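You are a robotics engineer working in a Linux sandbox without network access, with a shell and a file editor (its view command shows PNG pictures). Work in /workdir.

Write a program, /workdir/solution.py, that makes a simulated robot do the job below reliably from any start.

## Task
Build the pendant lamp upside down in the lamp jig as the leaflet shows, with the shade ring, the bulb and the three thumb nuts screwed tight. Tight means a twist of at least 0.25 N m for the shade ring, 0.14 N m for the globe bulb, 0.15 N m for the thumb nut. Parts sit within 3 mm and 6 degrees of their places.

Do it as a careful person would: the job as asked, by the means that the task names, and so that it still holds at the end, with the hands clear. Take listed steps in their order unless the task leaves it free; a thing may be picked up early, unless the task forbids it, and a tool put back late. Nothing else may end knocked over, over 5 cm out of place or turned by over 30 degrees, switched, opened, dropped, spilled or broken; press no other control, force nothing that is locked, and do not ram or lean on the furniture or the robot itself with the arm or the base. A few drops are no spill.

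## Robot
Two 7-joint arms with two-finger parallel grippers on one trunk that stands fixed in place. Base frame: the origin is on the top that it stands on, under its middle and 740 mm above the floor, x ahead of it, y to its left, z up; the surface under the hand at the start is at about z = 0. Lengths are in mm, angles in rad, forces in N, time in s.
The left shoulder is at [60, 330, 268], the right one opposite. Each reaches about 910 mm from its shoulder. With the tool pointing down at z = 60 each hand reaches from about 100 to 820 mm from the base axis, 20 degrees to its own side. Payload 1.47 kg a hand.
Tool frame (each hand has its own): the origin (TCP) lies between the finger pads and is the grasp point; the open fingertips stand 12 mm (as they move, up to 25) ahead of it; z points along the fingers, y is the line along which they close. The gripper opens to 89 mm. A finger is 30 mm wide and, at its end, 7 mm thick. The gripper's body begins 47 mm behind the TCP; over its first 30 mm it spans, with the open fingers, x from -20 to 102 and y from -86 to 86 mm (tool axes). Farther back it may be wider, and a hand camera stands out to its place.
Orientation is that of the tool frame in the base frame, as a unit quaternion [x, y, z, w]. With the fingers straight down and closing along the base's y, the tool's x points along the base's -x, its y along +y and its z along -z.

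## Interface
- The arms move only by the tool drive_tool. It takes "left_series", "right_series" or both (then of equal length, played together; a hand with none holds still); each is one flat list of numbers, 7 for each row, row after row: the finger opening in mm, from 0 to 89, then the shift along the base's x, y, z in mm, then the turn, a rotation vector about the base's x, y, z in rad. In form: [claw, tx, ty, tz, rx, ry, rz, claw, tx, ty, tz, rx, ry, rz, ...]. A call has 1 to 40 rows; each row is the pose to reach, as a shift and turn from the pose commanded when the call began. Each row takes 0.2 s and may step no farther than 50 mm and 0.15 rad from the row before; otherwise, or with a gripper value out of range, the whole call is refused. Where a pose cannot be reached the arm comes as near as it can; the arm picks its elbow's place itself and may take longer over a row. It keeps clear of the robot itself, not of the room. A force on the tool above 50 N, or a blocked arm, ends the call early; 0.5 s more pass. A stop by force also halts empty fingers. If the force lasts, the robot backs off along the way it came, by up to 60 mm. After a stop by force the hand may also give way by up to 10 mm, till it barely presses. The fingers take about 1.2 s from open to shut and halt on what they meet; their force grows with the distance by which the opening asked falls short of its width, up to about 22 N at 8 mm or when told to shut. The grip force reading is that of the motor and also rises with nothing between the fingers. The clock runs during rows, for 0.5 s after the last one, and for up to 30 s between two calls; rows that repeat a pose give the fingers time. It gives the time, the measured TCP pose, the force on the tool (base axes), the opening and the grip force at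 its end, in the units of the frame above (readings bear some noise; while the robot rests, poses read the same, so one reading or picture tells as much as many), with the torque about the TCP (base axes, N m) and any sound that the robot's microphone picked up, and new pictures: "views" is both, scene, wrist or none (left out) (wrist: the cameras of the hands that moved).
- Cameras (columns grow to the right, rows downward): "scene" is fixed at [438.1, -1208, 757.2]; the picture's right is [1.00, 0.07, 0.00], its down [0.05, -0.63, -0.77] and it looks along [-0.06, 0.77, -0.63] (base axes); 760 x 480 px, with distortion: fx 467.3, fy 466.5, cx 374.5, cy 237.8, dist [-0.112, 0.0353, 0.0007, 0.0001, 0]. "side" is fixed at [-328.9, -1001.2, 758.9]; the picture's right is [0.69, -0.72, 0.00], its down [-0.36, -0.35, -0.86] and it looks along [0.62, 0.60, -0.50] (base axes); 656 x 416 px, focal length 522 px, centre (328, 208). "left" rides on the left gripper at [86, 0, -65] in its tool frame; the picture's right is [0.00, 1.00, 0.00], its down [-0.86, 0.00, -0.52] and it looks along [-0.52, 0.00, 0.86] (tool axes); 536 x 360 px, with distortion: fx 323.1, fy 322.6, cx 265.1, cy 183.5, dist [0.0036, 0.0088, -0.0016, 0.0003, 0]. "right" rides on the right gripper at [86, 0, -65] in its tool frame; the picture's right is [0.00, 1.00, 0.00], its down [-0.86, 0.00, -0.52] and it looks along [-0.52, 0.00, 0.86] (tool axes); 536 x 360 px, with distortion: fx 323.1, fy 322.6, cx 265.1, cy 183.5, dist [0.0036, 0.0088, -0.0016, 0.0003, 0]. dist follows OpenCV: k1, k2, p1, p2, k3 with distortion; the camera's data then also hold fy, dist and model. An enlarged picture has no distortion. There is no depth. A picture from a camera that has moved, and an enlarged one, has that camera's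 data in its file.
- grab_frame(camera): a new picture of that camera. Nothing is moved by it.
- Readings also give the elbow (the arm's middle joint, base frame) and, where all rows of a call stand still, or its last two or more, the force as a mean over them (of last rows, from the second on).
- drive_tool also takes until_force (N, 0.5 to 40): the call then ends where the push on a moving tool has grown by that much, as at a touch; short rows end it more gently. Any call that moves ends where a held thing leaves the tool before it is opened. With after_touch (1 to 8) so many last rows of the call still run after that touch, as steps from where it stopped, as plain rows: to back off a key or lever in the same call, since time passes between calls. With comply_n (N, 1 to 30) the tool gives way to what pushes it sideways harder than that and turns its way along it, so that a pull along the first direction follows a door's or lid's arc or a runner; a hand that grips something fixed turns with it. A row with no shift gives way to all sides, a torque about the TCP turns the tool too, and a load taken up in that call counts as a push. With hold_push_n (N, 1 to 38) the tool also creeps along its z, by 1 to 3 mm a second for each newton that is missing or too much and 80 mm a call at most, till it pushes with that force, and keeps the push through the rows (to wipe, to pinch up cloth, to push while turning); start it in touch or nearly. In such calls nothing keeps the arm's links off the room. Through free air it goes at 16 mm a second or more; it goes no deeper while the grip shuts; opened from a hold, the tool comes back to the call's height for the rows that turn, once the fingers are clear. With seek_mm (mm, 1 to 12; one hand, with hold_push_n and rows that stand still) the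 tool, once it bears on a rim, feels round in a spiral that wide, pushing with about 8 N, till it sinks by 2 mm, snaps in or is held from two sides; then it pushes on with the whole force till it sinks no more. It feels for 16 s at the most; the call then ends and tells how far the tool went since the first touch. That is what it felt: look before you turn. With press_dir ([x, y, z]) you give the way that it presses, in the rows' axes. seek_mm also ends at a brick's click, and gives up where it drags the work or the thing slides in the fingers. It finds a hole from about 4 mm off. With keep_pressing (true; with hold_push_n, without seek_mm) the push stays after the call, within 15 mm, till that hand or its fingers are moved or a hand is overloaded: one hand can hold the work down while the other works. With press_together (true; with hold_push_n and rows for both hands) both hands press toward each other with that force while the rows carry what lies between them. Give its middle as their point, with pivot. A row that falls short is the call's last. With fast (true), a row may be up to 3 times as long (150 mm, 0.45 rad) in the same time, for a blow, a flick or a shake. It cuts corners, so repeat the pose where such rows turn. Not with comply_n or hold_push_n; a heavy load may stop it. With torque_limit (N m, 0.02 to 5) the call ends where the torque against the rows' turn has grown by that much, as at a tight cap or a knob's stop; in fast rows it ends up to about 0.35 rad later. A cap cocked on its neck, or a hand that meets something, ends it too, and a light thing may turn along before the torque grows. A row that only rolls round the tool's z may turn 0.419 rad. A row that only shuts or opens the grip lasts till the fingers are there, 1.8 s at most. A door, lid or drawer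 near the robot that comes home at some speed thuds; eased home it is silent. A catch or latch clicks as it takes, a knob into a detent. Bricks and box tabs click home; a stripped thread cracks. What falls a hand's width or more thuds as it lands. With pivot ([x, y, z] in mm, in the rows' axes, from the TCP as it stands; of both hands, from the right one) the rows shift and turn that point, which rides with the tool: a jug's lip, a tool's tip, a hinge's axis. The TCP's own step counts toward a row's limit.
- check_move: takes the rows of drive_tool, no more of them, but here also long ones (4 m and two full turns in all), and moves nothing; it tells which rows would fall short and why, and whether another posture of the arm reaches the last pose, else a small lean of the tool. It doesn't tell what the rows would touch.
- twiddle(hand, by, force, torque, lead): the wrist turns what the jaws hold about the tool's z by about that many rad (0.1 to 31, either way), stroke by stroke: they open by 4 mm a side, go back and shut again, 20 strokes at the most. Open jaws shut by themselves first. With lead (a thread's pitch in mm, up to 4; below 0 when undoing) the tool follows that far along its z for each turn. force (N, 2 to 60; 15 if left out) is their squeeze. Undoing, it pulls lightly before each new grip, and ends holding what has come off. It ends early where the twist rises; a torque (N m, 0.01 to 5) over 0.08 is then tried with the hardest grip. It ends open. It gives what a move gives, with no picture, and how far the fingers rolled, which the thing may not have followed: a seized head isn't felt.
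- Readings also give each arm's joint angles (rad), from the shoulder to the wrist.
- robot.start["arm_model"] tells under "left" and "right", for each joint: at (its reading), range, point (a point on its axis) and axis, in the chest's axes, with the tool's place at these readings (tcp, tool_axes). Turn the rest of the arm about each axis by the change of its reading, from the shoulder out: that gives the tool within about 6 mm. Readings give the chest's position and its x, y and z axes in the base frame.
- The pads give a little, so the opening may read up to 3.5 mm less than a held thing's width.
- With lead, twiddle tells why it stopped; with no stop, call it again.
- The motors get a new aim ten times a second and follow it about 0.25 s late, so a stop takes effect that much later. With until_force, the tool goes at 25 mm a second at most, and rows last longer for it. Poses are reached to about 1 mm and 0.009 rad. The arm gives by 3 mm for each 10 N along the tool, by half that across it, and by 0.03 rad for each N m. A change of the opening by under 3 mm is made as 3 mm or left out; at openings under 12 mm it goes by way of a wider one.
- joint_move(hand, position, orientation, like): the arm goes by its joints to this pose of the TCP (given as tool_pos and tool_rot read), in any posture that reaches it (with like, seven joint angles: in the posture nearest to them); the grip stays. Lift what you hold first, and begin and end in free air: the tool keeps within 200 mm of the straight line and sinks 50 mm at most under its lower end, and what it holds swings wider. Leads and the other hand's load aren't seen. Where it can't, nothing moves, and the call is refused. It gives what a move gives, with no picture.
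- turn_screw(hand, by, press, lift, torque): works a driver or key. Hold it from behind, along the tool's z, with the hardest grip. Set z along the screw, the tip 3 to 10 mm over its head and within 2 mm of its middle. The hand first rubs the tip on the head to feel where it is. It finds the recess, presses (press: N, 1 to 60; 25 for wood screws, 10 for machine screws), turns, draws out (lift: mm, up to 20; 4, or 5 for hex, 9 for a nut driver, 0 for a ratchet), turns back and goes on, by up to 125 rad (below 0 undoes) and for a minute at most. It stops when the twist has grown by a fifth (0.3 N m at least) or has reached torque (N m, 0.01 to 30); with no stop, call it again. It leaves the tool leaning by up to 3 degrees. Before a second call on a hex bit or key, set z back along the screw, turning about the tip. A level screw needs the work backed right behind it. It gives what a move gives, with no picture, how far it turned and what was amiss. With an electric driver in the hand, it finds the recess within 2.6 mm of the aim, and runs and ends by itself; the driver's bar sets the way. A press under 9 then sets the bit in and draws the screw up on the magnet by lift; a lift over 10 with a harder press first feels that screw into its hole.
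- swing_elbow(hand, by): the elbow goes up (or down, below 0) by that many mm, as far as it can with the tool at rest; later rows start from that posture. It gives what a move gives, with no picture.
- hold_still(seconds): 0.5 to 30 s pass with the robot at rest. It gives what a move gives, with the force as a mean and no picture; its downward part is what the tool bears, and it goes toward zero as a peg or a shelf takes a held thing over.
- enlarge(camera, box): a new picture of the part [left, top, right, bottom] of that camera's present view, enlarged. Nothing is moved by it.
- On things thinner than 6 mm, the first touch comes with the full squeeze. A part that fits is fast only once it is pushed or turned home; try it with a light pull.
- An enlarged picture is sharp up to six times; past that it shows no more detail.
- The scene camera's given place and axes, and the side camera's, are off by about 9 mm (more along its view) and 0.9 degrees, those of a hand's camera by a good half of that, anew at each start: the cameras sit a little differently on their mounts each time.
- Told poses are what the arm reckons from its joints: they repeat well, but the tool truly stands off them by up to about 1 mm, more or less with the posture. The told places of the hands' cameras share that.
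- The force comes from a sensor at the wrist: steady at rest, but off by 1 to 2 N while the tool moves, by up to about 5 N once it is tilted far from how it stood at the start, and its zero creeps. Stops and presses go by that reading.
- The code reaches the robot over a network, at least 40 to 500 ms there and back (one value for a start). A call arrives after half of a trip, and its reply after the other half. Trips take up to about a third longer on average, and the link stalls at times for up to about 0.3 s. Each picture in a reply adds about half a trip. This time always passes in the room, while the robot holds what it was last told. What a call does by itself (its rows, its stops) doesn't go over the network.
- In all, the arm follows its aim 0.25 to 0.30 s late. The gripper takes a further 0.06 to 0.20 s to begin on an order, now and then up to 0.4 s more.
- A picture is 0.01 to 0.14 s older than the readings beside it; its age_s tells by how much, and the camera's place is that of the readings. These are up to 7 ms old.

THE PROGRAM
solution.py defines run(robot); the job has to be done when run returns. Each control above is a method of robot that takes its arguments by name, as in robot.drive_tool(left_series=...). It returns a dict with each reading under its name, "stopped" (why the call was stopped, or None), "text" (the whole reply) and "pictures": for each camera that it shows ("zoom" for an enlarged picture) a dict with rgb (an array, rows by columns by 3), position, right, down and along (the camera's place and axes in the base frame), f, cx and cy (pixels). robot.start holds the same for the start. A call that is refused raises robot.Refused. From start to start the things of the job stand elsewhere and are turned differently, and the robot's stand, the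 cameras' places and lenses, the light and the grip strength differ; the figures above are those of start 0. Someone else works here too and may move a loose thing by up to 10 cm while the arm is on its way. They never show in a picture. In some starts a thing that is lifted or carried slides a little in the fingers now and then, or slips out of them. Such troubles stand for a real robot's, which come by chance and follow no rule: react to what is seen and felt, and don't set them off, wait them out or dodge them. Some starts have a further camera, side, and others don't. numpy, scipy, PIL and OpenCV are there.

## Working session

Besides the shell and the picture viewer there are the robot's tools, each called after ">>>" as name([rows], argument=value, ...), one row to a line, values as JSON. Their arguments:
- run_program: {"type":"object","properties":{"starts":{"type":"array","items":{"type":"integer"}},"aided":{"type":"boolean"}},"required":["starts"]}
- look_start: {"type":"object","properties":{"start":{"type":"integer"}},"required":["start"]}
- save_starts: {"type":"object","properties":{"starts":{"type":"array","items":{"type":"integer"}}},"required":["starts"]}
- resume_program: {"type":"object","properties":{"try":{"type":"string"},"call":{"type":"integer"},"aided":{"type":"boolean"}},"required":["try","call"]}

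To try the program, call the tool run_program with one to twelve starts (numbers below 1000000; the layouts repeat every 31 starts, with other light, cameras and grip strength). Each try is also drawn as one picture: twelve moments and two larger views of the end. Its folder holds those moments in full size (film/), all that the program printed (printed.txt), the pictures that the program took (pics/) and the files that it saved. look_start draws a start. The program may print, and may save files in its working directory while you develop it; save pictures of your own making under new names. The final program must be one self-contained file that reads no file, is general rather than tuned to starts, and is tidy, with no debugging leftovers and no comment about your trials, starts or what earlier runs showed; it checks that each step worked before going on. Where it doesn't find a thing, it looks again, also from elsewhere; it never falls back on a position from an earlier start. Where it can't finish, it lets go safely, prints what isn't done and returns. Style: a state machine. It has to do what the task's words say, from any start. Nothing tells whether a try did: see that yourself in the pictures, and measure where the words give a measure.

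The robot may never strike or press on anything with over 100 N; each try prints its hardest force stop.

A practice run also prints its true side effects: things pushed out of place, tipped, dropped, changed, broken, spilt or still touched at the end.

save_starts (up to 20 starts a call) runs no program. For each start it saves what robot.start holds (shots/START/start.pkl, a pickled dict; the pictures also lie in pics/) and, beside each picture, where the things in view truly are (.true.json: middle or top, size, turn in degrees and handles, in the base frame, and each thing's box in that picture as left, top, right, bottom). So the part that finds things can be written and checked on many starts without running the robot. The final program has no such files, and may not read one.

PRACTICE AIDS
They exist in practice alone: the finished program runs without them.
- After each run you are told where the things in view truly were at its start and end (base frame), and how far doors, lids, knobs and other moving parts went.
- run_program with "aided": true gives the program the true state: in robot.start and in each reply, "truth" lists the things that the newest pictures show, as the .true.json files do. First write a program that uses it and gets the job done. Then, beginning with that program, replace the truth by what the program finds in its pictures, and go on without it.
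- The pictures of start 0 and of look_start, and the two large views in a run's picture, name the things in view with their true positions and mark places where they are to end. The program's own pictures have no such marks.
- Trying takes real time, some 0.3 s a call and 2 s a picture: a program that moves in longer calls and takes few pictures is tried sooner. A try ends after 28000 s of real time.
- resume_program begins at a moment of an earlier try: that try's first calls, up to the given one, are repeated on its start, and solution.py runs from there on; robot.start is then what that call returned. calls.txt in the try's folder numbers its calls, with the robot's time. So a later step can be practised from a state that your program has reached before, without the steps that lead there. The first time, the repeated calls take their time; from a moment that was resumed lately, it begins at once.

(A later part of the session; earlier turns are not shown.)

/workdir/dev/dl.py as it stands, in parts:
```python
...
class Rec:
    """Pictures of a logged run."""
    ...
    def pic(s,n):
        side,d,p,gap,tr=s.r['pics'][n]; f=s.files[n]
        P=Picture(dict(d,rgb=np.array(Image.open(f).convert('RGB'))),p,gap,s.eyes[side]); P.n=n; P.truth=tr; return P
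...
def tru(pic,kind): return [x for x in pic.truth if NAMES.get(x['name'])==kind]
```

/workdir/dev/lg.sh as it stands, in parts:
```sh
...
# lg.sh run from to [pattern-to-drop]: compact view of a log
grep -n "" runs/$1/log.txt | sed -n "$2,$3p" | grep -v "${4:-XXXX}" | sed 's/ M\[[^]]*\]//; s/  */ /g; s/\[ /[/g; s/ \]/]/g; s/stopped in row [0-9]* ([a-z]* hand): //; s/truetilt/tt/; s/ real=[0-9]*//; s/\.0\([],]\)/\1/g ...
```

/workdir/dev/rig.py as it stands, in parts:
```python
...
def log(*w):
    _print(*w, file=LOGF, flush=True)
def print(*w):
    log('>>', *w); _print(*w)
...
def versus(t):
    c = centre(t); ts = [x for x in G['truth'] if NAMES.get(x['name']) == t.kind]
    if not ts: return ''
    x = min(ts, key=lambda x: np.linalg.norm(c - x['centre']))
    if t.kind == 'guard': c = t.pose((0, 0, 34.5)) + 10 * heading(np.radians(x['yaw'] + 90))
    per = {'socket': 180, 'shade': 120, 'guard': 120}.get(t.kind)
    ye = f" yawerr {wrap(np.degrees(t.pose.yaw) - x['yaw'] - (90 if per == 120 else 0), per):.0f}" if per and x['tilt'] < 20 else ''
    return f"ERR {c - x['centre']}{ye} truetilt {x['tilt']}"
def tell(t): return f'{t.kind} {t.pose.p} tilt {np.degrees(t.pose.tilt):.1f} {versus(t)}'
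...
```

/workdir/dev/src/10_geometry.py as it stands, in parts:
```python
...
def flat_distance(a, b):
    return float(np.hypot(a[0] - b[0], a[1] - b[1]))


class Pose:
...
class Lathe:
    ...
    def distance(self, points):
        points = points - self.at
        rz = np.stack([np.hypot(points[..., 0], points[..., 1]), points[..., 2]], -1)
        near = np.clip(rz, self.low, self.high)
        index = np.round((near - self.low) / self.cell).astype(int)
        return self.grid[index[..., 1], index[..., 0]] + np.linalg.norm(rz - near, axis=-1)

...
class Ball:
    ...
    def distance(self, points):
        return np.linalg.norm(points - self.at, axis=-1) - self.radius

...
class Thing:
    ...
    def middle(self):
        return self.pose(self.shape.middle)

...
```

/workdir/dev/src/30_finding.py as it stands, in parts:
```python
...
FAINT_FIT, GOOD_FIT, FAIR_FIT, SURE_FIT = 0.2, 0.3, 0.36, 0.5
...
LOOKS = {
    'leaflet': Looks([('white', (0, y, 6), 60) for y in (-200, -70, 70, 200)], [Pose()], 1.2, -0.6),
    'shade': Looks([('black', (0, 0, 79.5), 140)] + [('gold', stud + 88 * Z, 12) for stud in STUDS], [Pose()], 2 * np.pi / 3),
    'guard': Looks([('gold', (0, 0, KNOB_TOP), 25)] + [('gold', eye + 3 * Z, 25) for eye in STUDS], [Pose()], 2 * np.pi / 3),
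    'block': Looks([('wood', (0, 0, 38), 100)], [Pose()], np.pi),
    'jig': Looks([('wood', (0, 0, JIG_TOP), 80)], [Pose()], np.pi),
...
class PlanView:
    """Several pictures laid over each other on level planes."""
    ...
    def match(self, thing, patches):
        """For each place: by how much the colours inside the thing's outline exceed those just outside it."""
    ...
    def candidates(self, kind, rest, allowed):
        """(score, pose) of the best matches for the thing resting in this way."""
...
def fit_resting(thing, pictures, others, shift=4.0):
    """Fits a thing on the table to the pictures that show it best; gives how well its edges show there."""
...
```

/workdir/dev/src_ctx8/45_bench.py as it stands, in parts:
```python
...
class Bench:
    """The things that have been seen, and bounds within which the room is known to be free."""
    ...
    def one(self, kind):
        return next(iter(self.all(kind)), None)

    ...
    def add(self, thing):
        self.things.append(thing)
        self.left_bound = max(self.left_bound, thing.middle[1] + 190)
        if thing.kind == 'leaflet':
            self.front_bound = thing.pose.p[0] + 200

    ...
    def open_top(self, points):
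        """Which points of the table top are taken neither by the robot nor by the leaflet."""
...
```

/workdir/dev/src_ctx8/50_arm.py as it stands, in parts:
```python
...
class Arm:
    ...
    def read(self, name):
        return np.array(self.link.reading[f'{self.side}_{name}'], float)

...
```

```bash
cd /workdir; cat dev/dl.py; cat dev/t9.py; cat dev/rj.py; cat dev/src/45_bench.py; grep -n "REST_TOP\|leaflet" dev/src/15_shapes.py
```

```text
import pickle,time,json,glob,sys,os
from PIL import Image
for _f in sorted(glob.glob('/workdir/dev/src/*.py')): exec(compile(open(_f).read(),_f,'exec'))
np.set_printoptions(precision=2,suppress=True,linewidth=200)
def mount_of(c): return Pose(NOMINAL_MOUNT.p+c[:3],turn(c[3:6])@NOMINAL_MOUNT.R)
CAL=pickle.load(open('/workdir/dev/cal007.pkl','rb'))
def loadpic(png,mount=None):
    d=json.load(open(png[:-4]+'.json')); d['rgb']=np.array(Image.open(png).convert('RGB'))
    if mount is None: return Picture(d)
    told=Picture(d).camera
    return Picture(d,(told*NOMINAL_MOUNT.inverse()).p,mount,88.8)
def ortho(pic,c,half,cell):
    g=np.arange(-half,half+1e-6,cell); P=np.stack(np.broadcast_arrays(c[0]-g[:,None],c[1]-g[None,:],c[2]),-1)
    return sample(pic.rgb,pic.project(P))
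def sheet(ims,cols,out='/workdir/pics/m.png'):
    h=max(i.shape[0] for i in ims);w=max(i.shape[1] for i in ims)
    W=np.zeros((h*((len(ims)+cols-1)//cols),w*min(cols,len(ims)),3),np.uint8)
    for k,i in enumerate(ims):
        if i.ndim==2: i=np.dstack([i]*3)
        W[k//cols*h:k//cols*h+i.shape[0],k%cols*w:k%cols*w+i.shape[1]]=np.clip(i,0,255)
    Image.fromarray(W).save(out)
def truth(s):
    th={}
    for f in glob.glob(f'/workdir/shots/{s}/pics/*.true.json'):
        for t in json.load(open(f))['things']: th[t['name'],tuple(t['centre'])]=t
    return list(th.values())
def saved(run):
    S=pickle.load(open(glob.glob(f'/workdir/runs/{run}*/saved.pkl')[0],'rb')); out={}
    for n in S:
        p=Picture.__new__(Picture); p.__dict__.update(S[n]); p.camera=Pose(*S[n]['camera']); p.tool=S[n]['tool'] and Pose(*S[n]['tool']); out[n]=p; p.fingers=[Thing('fingers',p.tool,Shape(*finger_solids(p.opening)))] if p.tool else []; p.__dict__.pop('tones',None)
    return out
def overlay(pic,pts,k=2,box=None,col=(0,255,0),im=None):
    if im is None: im=cv2.resize(pic.rgb,None,fx=k,fy=k,interpolation=cv2.INTER_CUBIC)
    for u,v in (pic.project(pts)+0.5)*k-0.5:
        if 0<=u<im.shape[1] and 0<=v<im.shape[0]: cv2.circle(im,(int(round(u)),int(round(v))),1 if k>2 else 0,col,-1)
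    return im
def show(pic,things,others=(),k=3,gain=1.3,crop=True,pad=12):
    im=cv2.resize(np.clip(pic.rgb*float(gain),0,255).astype(np.uint8),None,fx=k,fy=k,interpolation=cv2.INTER_CUBIC); al=[]
    for t in things:
        e,_=t.shape.edges(t.pose.inverse()(pic.camera.p)); e=t.pose(e); e=e[pic.sees(e,[*things,*others])]; al.append(e); overlay(pic,e,k,im=im)
    al=np.vstack(al)
    if crop and len(al):
        uv=pic.project(al); a=np.maximum(uv.min(0)-pad,0).astype(int); b=(uv.max(0)+pad).astype(int); im=im[a[1]*k:b[1]*k,a[0]*k:b[0]*k]
    return im[::-1,::-1]
SURV=[0,1,2,3,4,7,9,10,12,13,15,16]
def survey(s):
    raw=pickle.load(open(glob.glob(f'/workdir/runs/*_start{s}/survey.pkl')[0],'rb')); out=[]
    for h in('right','left'):
        e=Eye(); P=[Picture(d,p,g,e) for a,d,p,g in raw if a==h]; e.calibrate(P); out+=P
    return out
def DEBUG(*a): pass
_r=open('/workdir/dev/rig_old.py').read(); exec(_r[_r.index('NAMES ='):_r.index('def setup')])
def true_things(s): return [true_thing(t) for t in truth(s) if t['name'] in NAMES]
class Rec:
    """Pictures of a logged run."""
    def __init__(s,run):
        s.dir=glob.glob(f'/workdir/runs/{run}')[0]; s.r=pickle.load(open(s.dir+'/rec.pkl','rb')); s.eyes={}
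        for h,(m,t) in s.r['eyes'].items(): e=s.eyes[h]=Eye(); e.mount=Pose(*m); e.table=t
        s.files=dict(zip(s.r['pics'],[f for f in sorted(glob.glob(s.dir+'/pics/*.png'),key=lambda f:int(os.path.basename(f).split('_')[0])) if '/000_' not in f]))
    def pic(s,n):
        side,d,p,gap,tr=s.r['pics'][n]; f=s.files[n]
        P=Picture(dict(d,rgb=np.array(Image.open(f).convert('RGB'))),p,gap,s.eyes[side]); P.n=n; P.truth=tr; return P
    def fit(s,k):
        f=s.r['fits'][k]; return f,Thing(f['kind'],Pose(*f['end'])),[s.pic(n) for n in f['pics']],[Thing(a,Pose(*b)) for a,b in f['others']]
def tru(pic,kind): return [x for x in pic.truth if NAMES.get(x['name'])==kind]
exec(open('/workdir/dev/dl.py').read())
for s in [int(a) for a in sys.argv[1:]] or SURV:
    P=survey(s); t0=time.time(); T=truth(s); b=Bench(); b.shoulders=[np.array([60,330,268.]),np.array([60,-330,268.])]; sc=Scout(b,None); sc.discover(P); out=[]
    for t in b.things:
        tt=[x for x in T if NAMES.get(x['name'])==t.kind]
        if t.kind=='jig': out.append(f'jig {t.pose.p.round(1)} {np.degrees(t.pose.yaw):.1f}')
        if not tt: continue
        if t.kind in('leaflet','guard'): x=true_thing(tt[0]); e=x.pose.p-t.pose.p; e=abs(e[0]) if t.kind=='leaflet' else np.hypot(*e[:2])
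        else: e=min(flat_distance(x['centre'],t.pose((0,0,t.shape.hull[:,2].max()/2))) for x in tt)
        if e>2 or has_tipped(t): out.append(f'{t.kind} {e:.1f}'+(f" tilt {np.degrees(t.pose.tilt):.0f}/{tt[0]['tilt']} y{wrap(np.degrees(t.pose.yaw)-tt[0]['yaw'],180):.0f}" if t.kind=='socket' else ''))
    print(s,f'{time.time()-t0:.0f}s',sc.missing,' | '.join(out),flush=True)
# rebuild a Job from a logged moment: j=rejob('030_start8',-1)
exec(open('/workdir/dev/t7.py').read())
def rejob(run,k=-1,call=None):
    R=Rec(run); S=int(run.split('start')[1])%31; B=R.r['bench']
    n,things,joints=B[k] if call is None else [b for b in B if b[0]<=call][-1]
    r=Fake(S); j=Job(r); j.R=R; j.n=n
    for kind,pose,m in things:
        t=Thing(kind,Pose(*pose)); j.bench.add(t)
        if m: j.planner.mounted.append(t)
    j.planner.mounted.sort(key=lambda t:ORDER.index(t.kind))
    for a in j.arms: setq(j,a,joints[a.side])
    return j
def setq(j,a,q):
    p,f,_,_=a.chain.forward(q); d={f'{a.side}_joint angles':list(q),f'{a.side}_tool_pos':list(p[0]),f'{a.side}_tool_rot':list(Rotation.from_matrix(f[0]).as_quat())}
    a.link.reading.update(d); a.link.robot.r.update(d)


# ---------------------------------------------------------------------------
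# The bench, as far as it is known
# ---------------------------------------------------------------------------

def mast_distance(points):
    foot = np.hypot(np.maximum(np.hypot(points[..., 0], points[..., 1]) - 65, 0), np.maximum(points[..., 2] - 140, 0))
    return np.minimum(foot, np.hypot(points[..., 0] + 20, points[..., 1]) - 35)


def column_distance(points, shoulder):
    return np.hypot(np.hypot(points[..., 0] - shoulder[0], points[..., 1] - shoulder[1]),
                    np.maximum(points[..., 2] - shoulder[2], 0)) - np.where(points[..., 2] > 140, 122, 70)


class Bench:
    """The things that have been seen, and bounds within which the room is known to be free."""

    def __init__(self):
        self.things, self.shoulders = [], []
        self.left_bound, self.front_bound = 520.0, 650.0

    def all(self, kind):
        return [thing for thing in self.things if thing.kind == kind]

    def one(self, kind):
        return next(iter(self.all(kind)), None)

    def besides(self, *things):
        return [thing for thing in self.things if thing not in things]

    def add(self, thing):
        self.things.append(thing)
        self.left_bound = max(self.left_bound, thing.middle[1] + 190)
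        if thing.kind == 'leaflet':
            self.front_bound = thing.pose.p[0] + 200

    def distance(self, points, ignore=(), most=130.0):
        """Distance to the nearest thing, up to this much."""
        flat = points.reshape(-1, 3)
        distance, low, high = np.full(len(flat), most), flat.min(0), flat.max(0)
        for thing in self.besides(*ignore):
            middle, reach = thing.middle, thing.shape.extent + most
            if np.linalg.norm(middle - np.clip(middle, low, high)) < reach:
                near = np.flatnonzero((flat - middle) ** 2 @ np.ones(3) < reach ** 2)
                distance[near] = np.minimum(distance[near], thing.distance(flat[near]))
        return distance.reshape(points.shape[:-1])

    def wall_distance(self, points):
        return np.minimum(self.left_bound - points[..., 1], self.front_bound - points[..., 0])

    def open_top(self, points):
        """Which points of the table top are taken neither by the robot nor by the leaflet."""
        free = np.min([mast_distance(points), *(column_distance(points, shoulder) for shoulder in self.shoulders)], 0) > 10
        for leaflet in self.all('leaflet'):
            ahead, aside, _ = np.moveaxis(leaflet.pose.inverse()(points), -1, 0)
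            free &= ahead < np.where(np.abs(aside) < 215, 30, 150)
        return free


@contextmanager
def imagining(poses):
    """Lets things have other poses for a while."""
    real = {thing: thing.pose for thing in poses}
    try:
        for thing, pose in poses.items():
            thing.pose = pose
        yield
    finally:
        for thing, pose in real.items():
            thing.pose = pose
14:JIG_TOP, REST_TOP, TAB, SOCKET_TOP = 45.0, 15.0, 30.0, 102.0
31:                  *(Slab((12 * side, -37.5, 0), (20 * side, 37.5, REST_TOP), 'top') for side in (1, -1))),
32:    'leaflet': Shape(Slab((0, -210, 0), (120, 210, 322), pose=LEAFLET_FACE),
```

```bash
cd /workdir; cat > dev/c10.py <<'EOF'
# scores of true and false nuts in the surveys of logged runs
exec(open('/workdir/dev/dl.py').read())
for run in sys.argv[1:]:
    R=Rec(run); n0,things,_=R.r['bench'][0]; ns=[n for n in R.r['pics'] if n<=n0]; P=[R.pic(n) for n in ns]
    T=np.array([x['centre'] for p in P for x in tru(p,'nut')]).reshape(-1,3)
    b=Bench(); b.shoulders=[np.array([60,330,268.]),np.array([60,-330,268.])]
    for k,pose,m in things:
        if k!='nut': b.add(Thing(k,Pose(*pose)))
    view=PlanView(P,(60,-800),(740,850)); jig=b.one('jig')
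    allowed=b.open_top(view.points)&(np.abs(view.points[..., 1] - jig.pose.p[1]) < 620) & (view.points[..., 0] < jig.pose.p[0] + 280)
    def clear(t): return min(o.distance(np.array([t.middle, t.middle*(X+Y)+2*Z])).min() for o in b.things)
    out=[]
    for score,pose in [c for c in view.candidates('nut',LOOKS['nut'].rests[0],allowed) if clear(Thing('nut',c[1]))>7][:6]:
        t=Thing('nut',pose); q=fit_resting(t,P,b.things); e=np.linalg.norm((T-t.middle)[:,:2],axis=1).min()
        if e<6 or q>0.25: out.append(f"{'T' if e<6 else 'F'} {score:.2f}+{q:.2f}"+(f" @{t.middle[:2].round()} clr{clear(t):.0f} tilt{np.degrees(t.pose.tilt):.0f}" if e>=6 or t.pose.tilt>.3 else ''))
    print(run,len(P),' | '.join(out),flush=True)
EOF
(python3 dev/c10.py $(ls runs | grep "^036") > /tmp/a.txt 2>&1 &  python3 dev/c10.py $(ls runs | grep "^034") > /tmp/b.txt 2>&1; wait); cat /tmp/a.txt /tmp/b.txt
```

```text
036_start18 16 T 0.86+0.57 | T 0.84+0.64 | T 0.84+0.55
036_start20 16 T 0.86+0.63 | T 0.85+0.62 | T 0.85+0.60
036_start21 16 T 0.84+0.60 | T 0.78+0.70 | T 0.73+0.70
036_start22 16 T 0.82+0.54 | T 0.77+0.56 | T 0.74+0.57
036_start27 16 T 0.84+0.58 | T 0.83+0.62 | T 0.76+0.62
036_start28 16 T 0.84+0.64 | T 0.82+0.63 | T 0.56+0.65 | F 0.14+0.29 @[ 636. -524.] clr1 tilt54
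036_start29 16 T 0.82+0.62 | T 0.81+0.59 | T 0.66+0.65
036_start35 16 T 0.88+0.55 | T 0.84+0.59 | T 0.79+0.61
036_start40 16 T 0.88+0.63 | T 0.86+0.66 | T 0.64+0.68
036_start41 16 T 0.80+0.58 | T 0.50+0.68 | T 0.45+0.67
036_start44 16 T 0.81+0.67 | T 0.80+0.68 | T 0.70+0.66
036_start57 16 T 0.79+0.62 | T 0.79+0.63 | T 0.78+0.61
034_start1 16 T 0.83+0.60 | T 0.73+0.62 | T 0.58+0.58
034_start11 16 T 0.89+0.61 | T 0.81+0.66 | T 0.68+0.65
034_start12 16 T 0.87+0.66 | T 0.83+0.65 | T 0.71+0.66
034_start14 16 T 0.86+0.63 | T 0.82+0.64 | T 0.82+0.65 | F 0.17+0.26 @[ 449. -531.] clr-5 tilt54
034_start16 16 T 0.83+0.58 | T 0.83+0.58 | T 0.67+0.63
034_start23 16 T 0.86+0.65 | T 0.80+0.63 | T 0.70+0.66 | F 0.15+0.33 @[566. 354.] clr73 tilt54
034_start24 16 T 0.86+0.64 | T 0.82+0.64 | T 0.81+0.63
034_start25 20 T 0.81+0.63 | T 0.75+0.64 | T 0.70+0.65 | F 0.18+0.29 @[ 566. -699.] clr2 tilt54
034_start3 16 T 0.88+0.62 | T 0.85+0.65 | T 0.81+0.66
034_start30 16 T 0.89+0.66 | T 0.84+0.65 | T 0.83+0.65
034_start6 16 T 0.82+0.64 | T 0.82+0.65 | T 0.81+0.68
034_start7 16 T 0.90+0.66 | T 0.84+0.69 | T 0.83+0.67
```

```bash
cd /workdir; cat > dev/c11.py <<'EOF'
# scores of true and false nuts in the searches of logged runs
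exec(open('/workdir/dev/dl.py').read())
import re
for run in sys.argv[1:]:
    R=Rec(run); L=open(R.dir+'/log.txt').read().split('\n'); spans=[]; st=None; last=0
    for l in L:
        if l[:1].isupper():
            if st=='SEARCH': spans.append((a,last+1))
            st=l.split()[0]; a=last
        m=re.match(r'  #(\d+)',l)
        if m: last=int(m[1])
    for a,z in spans:
        P=[R.pic(n) for n in R.r['pics'] if a<n<=z]
        if len(P)<2: continue
        n0,things,_=[b for b in R.r['bench'] if b[0]<=a][-1]
        TT=[x for p in P for x in tru(p,'nut')]; T=np.array([x['centre'] for x in TT]+[[0,0,0]]).reshape(-1,3)
        b=Bench(); b.shoulders=[np.array([60,330,268.]),np.array([60,-330,268.])]
        for k,pose,m in things:
            if k!='nut' or m: b.add(Thing(k,Pose(*pose)))
        place=np.mean([p.tool.p for p in P],0)
        view=PlanView(P,np.maximum(place - 380, (60, -2000, 0)), place + 380); jig=b.one('jig')
        allowed=b.open_top(view.points)&(np.abs(view.points[..., 1] - jig.pose.p[1]) < 620) & (view.points[..., 0] < jig.pose.p[0] + 280)
        def clear(t): return min(o.distance(np.array([t.middle, t.middle*(X+Y)+2*Z])).min() for o in b.things)
        out=[]
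        for score,pose in [c for c in view.candidates('nut',LOOKS['nut'].rests[0],allowed) if clear(Thing('nut',c[1]))>7][:6]:
            t=Thing('nut',pose); q=fit_resting(t,P,b.things); d=np.linalg.norm((T-t.middle)[:,:2],axis=1); e=d.min()
            if e<8 or q>0.25: out.append(f"{'T' if e<8 else 'F'} {score:.2f}+{q:.2f}"+(f" @{t.middle[:2].round()} clr{clear(t):.0f} tilt{np.degrees(t.pose.tilt):.0f}" if e>=8 else f" tilt{np.degrees(t.pose.tilt):.0f}/{TT[d.argmin()]['tilt']}" if t.pose.tilt>.3 or TT[d.argmin()]['tilt']>20 else ''))
        print(run[4:],a,len(P),' | '.join(out),flush=True)
EOF
(python3 dev/c11.py 036_start44 036_start28 036_start18 036_start20 036_start27 > /tmp/a.txt 2>&1 &  python3 dev/c11.py 036_start40 036_start57 036_start29 036_start35 036_start41 > /tmp/b.txt 2>&1; wait); cat /tmp/a.txt /tmp/b.txt | cut -c1-200
```

```text
start44 188 4 T 0.88+0.62 | T 0.77+0.47 tilt90/90 | T 0.62+0.69
start44 456 4 T 0.56+0.50 tilt90/90
start44 473 4 T 0.82+0.59 tilt0/180 | T 0.81+0.52 tilt90/90
start44 570 4 T 0.73+0.50 tilt90/90 | T 0.61+0.52 tilt0/90
start44 579 5 T 0.48+0.53 tilt90/90 | F 0.17+0.25 @[ 447. -115.] clr3 tilt0
start44 590 5 F 0.33+0.28 @[ 454. -133.] clr10 tilt54
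start28 164 4 T 0.88+0.66 | T 0.82+0.54 tilt0/180 | T 0.71+0.67
start28 382 4 T 0.79+0.43 tilt90/90 | T 0.76+0.45 tilt90/90 | T 0.75+0.61
start18 155 4 T 0.84+0.57 | T 0.83+0.67 | T 0.82+0.60 | F 0.25+0.27 @[ 461. -162.] clr16 tilt90
start20 200 4 F 0.84+0.58 @[ 289. -257.] clr112 tilt0 | F 0.80+0.55 @[354. -32.] clr54 tilt0 | F 0.74+0.61 @[ 411. -240.] clr40 tilt0 | F 0.23+0.34 @[ 463. -185.] clr20 tilt90
start27 147 4 T 0.91+0.66 | T 0.91+0.66 | T 0.86+0.65 | F 0.36+0.28 @[ 490. -513.] clr-2 tilt54
start27 225 4 T 0.81+0.54 | T 0.76+0.51 | T 0.73+0.50 tilt0/180
start27 376 5 T 0.69+0.53
start40 179 4 T 0.82+0.66 | T 0.80+0.67 | T 0.73+0.52 tilt90/90 | F 0.25+0.35 @[ 404. -515.] clr31 tilt54
start57 161 4 F 0.75+0.57 @[487. 288.] clr41 tilt0 | F 0.69+0.64 @[286.  44.] clr135 tilt0
start29 199 4 T 0.91+0.65 | T 0.88+0.61 | T 0.83+0.62 | F 0.23+0.39 @[ 475. -200.] clr37 tilt54
start35 166 4 T 0.86+0.46 tilt90/90 | T 0.86+0.53 | T 0.76+0.59 | F 0.23+0.30 @[466. 329.] clr26 tilt90
start41 169 4 T 0.77+0.57
start41 191 4 T 0.93+0.62
start41 257 5 T 0.59+0.40
```

```bash
cd /workdir; cat > dev/c12.py <<'EOF'
# worth of the true thing and of the best false one, for each kind, in the surveys of logged runs
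exec(open('/workdir/dev/dl.py').read())
res={}
for run in sys.argv[2:]:
    R=Rec(run); n0,things,_=R.r['bench'][0]; ns=[n for n in R.r['pics'] if n<=n0]; P=[R.pic(n) for n in ns]
    view=PlanView(P,(60,-800),(740,850))
    for kind in ('socket','sleeve','collar','washer','ring','bulb','guard','shade'):
        b=Bench(); b.shoulders=[np.array([60,330,268.]),np.array([60,-330,268.])]; true=None
        for k,pose,m in things:
            if k!=kind: b.add(Thing(k,Pose(*pose)))
            else: true=Thing(k,Pose(*pose))
        if not true: continue
        jig=b.one('jig')
        allowed=b.open_top(view.points)&(np.abs(view.points[..., 1] - jig.pose.p[1]) < 620) & (view.points[..., 0] < jig.pose.p[0] + 280)
        def clear(t): return min(o.distance(np.array([t.middle, t.middle*(X+Y)+2*Z])).min() for o in b.things if {kind,o.kind}!={'washer','rest'})
        T=[(0,0)];F=[(0,0)]
        for rest in LOOKS[kind].rests:
            for score,pose in [c for c in view.candidates(kind,rest,allowed) if clear(Thing(kind,c[1]))>7][:3]:
                t=Thing(kind,pose); q=fit_resting(t,P,b.things); e=flat_distance(t.middle,true.middle)
                if q>GOOD_FIT and e<12: T.append((score,q))
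                if q>GOOD_FIT and e>t.shape.extent*1.5: F.append((score,q))
        res.setdefault(kind,[]).append((run,max(T,key=sum),max(F,key=sum)))
pickle.dump(res,open(sys.argv[1],'wb'))
EOF
time (python3 dev/c12.py /tmp/a.pkl $(ls runs | grep "^036") > /tmp/a.txt 2>&1 &  python3 dev/c12.py /tmp/b.pkl $(ls runs | grep "^034") > /tmp/b.txt 2>&1; wait); cat /tmp/a.txt /tmp/b.txt; python3 - <<'EOF'
import pickle
a=pickle.load(open('/tmp/a.pkl','rb'));b=pickle.load(open('/tmp/b.pkl','rb'))
for k in a:
    r=a[k]+b[k]
    print(k,'T',[f'{t[0]:.2f}+{t[1]:.2f}' for t in sorted([x[1] for x in r],key=sum)[:5]],'F',[f'{t[0]:.2f}+{t[1]:.2f}' for t in sorted([x[2] for x in r],key=sum)[::-1][:4]])
EOF
```

```text
socket T ['0.32+0.48', '0.31+0.49', '0.29+0.54', '0.33+0.51', '0.37+0.49'] F ['0.29+0.35', '0.27+0.37', '0.23+0.41', '0.31+0.31']
sleeve T ['0.49+0.38', '0.47+0.56', '0.40+0.65', '0.46+0.59', '0.40+0.65'] F ['0.00+0.00', '0.00+0.00', '0.00+0.00', '0.00+0.00']
collar T ['0.52+0.42', '0.66+0.60', '0.73+0.55', '0.68+0.61', '0.64+0.66'] F ['0.00+0.00', '0.00+0.00', '0.00+0.00', '0.00+0.00']
washer T ['0.53+0.44', '0.82+0.55', '0.80+0.62', '0.83+0.61', '0.85+0.59'] F ['0.13+0.79', '0.13+0.77', '0.18+0.62', '0.12+0.66']
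ring T ['0.52+0.41', '0.72+0.59', '0.68+0.65', '0.65+0.69', '0.76+0.60'] F ['0.12+0.34', '0.00+0.00', '0.00+0.00', '0.00+0.00']
bulb T ['0.70+0.37', '0.60+0.59', '0.78+0.55', '0.82+0.50', '0.80+0.59'] F ['0.33+0.31', '0.00+0.00', '0.00+0.00', '0.00+0.00']
guard T ['0.54+0.54', '0.55+0.54', '0.62+0.50', '0.65+0.53', '0.73+0.48'] F ['0.00+0.00', '0.00+0.00', '0.00+0.00', '0.00+0.00']
shade T ['0.44+0.43', '0.52+0.59', '0.54+0.63', '0.58+0.66', '0.59+0.67'] F ['0.00+0.00', '0.00+0.00', '0.00+0.00', '0.00+0.00']
real	8m53.636s
user	17m19.984s
sys	0m8.560s
```

```bash
cd /workdir; grep -n "^[A-Z>]\|sight@\|have" runs/036_start44/log.txt | sed 's/ real=[0-9]*//; s/  */ /g; s/truetilt/tt/' | awk -F: '$1>560' | sed "s/('leaflet.*('washer[^)]*)//; s/('rest[^)]*)//" | cut -c1-200 | head -70
```

```text
564:SCREW t=1019.1 
573:CHECK t=1091.1 
577:SCREW t=1091.1 
586:CHECK t=1136.8 
590:SCREW t=1136.8 
599:CHECK t=1163.8 
606:PLAN t=1168.2 
607:APPROACH t=1168.2 right nut spot=None
612: sight@447 150 [(0.64, 141)] moved [-0.1 0.7 0.2] nut [151.8 -78.1 -0.2] tilt 0.0 ERR [-0.2 -0.1 -0.2] tt 0 
613:GRIP t=1179.9 
619:ALIGN t=1190.8 
622:>> ALIGN: stopped (right hand): the held thing left the tool; the commanded pose is now the measured one
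623:RECOVER t=1194.7 
626:>> Looking for the nut.
627:SEARCH t=1198.0 
634: sight@466 40 [(0.06, 101), (0.23, 142), (0.23, 142)] moved [0. 0. 0.] nut [279.9 -83.8 9.8] tilt 90.0 ERR [ -4.3 -21. 1.8] tt 180 FAILED
635: have [, , ('nut', 294, -124), ('nut', 188, 13), ('nut', 574, -308)] missing []
636:PLAN t=1214.2 
637:APPROACH t=1214.2 right nut spot=[225.6 55.4 11.1]
641: sight@470 150 [(0.39, 159), (0.41, 159), (0.42, 141)] moved [ 3.6 0.8 -0.1] nut [199.6 14.5 10.1] tilt 90.0 ERR [-0.4 1.2 0.1] tt 90 
642:GRIP t=1227.5 
645:>> GRIP: the fingers do not get to the nut
646:RECOVER t=1236.3 
648:SEARCH t=1238.0 
655: sight@483 40 [(0.58, 404), (0.57, 403), (0.38, 415)] moved [-0.3 -1.8 0.1] nut [199.3 12.4 10.1] tilt 90.0 ERR [-0.7 -0.6 0.1] tt 90 
656: have [, , ('nut', 294, -124), ('nut', 191, 12), ('nut', 574, -308)] missing []
657:PLAN t=1253.6 
658:APPROACH t=1253.6 right nut spot=[205.6 15.4 11.1]
661: sight@486 150 [(0.54, 138), (0.54, 138), (0.43, 142)] moved [1.1 0.6 0.7] nut [200.4 12.4 10.8] tilt 90.0 ERR [0.4 0.1 0.8] tt 90 
662:GRIP t=1263.0 
668:SET_ASIDE t=1275.0 
676: sight@499 100 [(0.54, 141), (0.54, 141), (0.45, 141)] moved [-3.6 1.9 -1.1] nut [201.6 17.7 10. ] tilt 90.0 ERR [-0.6 -0.4 0. ] tt 90 
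677:PLAN t=1290.0 
678:APPROACH t=1290.0 right nut spot=[199.8 -58.3 11.1]
681: sight@502 150 [(0.55, 138), (0.55, 138), (0.42, 142)] moved [ 88.8 -64.8 -3.2] nut [285.4 -53. -1.5] tilt 0.0 ERR [-0.6 2. -1.5] tt 180 
682:PLAN t=1295.4 
683:APPROACH t=1295.4 right nut spot=[200. -50.3 0. ]
685: sight@504 150 [(0.48, 153), (0.49, 153), (0.49, 153)] moved [-2.9 -0.5 0.6] nut [282.5 -53.5 -0.8] tilt 0.0 ERR [-3.5 1.5 -0.8] tt 180 
686:GRIP t=1303.8 
692:SET_ASIDE t=1316.6 
701: sight@518 100 [(0.47, 153), (0.47, 153), (0.47, 154)] moved [ 2.5 -4. -0. ] nut [202.5 -54.3 16. ] tilt 180.0 ERR [-0.5 -0.3 -0. ] tt 180 
702:PLAN t=1332.5 
703:APPROACH t=1332.5 right nut spot=[288. 89.7 19. ]
706: sight@521 150 [(0.54, 137), (0.54, 139), (0.42, 158)] moved [ 0.5 -0.3 -0.1] nut [203. -54.6 15.9] tilt 180.0 ERR [ 0. -0.6 -0.1] tt 180 
707:GRIP t=1339.5 
713:SET_ASIDE t=1352.4 
722: sight@535 100 [(0.37, 138), (0.37, 138), (0.49, 142)] moved [-22.4 3. -10.9] nut [257.7 92.7 16.1] tilt 180.0 ERR [-0.3 -1.3 0.1] tt 180 
723:PLAN t=1370.2 
724:APPROACH t=1370.2 left nut spot=[305.6 155.4 15.7]
730: sight@541 150 [(0.64, 141)] moved [-0.7 1.1 -0.2] nut [257. 93.9 16. ] tilt 180.0 ERR [-1. -0.1 -0. ] tt 180 
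731:GRIP t=1386.9 
737:SET_ASIDE t=1397.6 
747: sight@556 100 [(0.55, 138), (0.55, 138), (0.45, 159)] moved [-3.8 -6. -5.7] nut [290.8 137.9 10. ] tilt 90.0 ERR [-4.3 -4.8 -0. ] tt 90 
748:PLAN t=1416.4 
749:APPROACH t=1416.4 left nut spot=[340. 189.7 3.9]
752: sight@559 150 [(0.5, 141), (0.51, 141), (0.4, 159)] moved [ 2.8 4.4 -0.1] nut [305. 153.5 9.9] tilt 90.0 ERR [-1. -0.8 -0.1] tt 90 
753:PLAN t=1423.0 
754:APPROACH t=1423.0 left nut spot=[340. 189.7 4. ]
756: sight@561 150 [(0.54, 141), (0.54, 141), (0.29, 159)] moved [-0.3 0.4 0.3] nut [303.8 154.8 10.1] tilt 90.0 ERR [-1.2 -0.4 0.1] tt 90 
757:GRIP t=1429.5 
763:SET_ASIDE t=1442.3 
766:>> SET_ASIDE: stopped (left hand): the held thing left the tool; the commanded pose is now the measured one
767:RECOVER t=1445.5 
770:>> Looking for the nut.
771:SEARCH t=1449.3 
778: have [, , ('nut', 294, -124), ('nut', 574, -308), ('nut', 201, 215)] missing []
779:PLAN t=1465.4 
780:>> No way is known to bring the nut to the jig.
781:SEARCH t=1465.4 
789: sight@591 40 [(0.41, 269), (0.4, 283), (0.69, 58)] moved [26.1 -1.7 0.5] nut [ 591.8 -310.4 10.2] tilt 90.0 ERR [ 305.7 -185.4 -175.8] tt 0 
```

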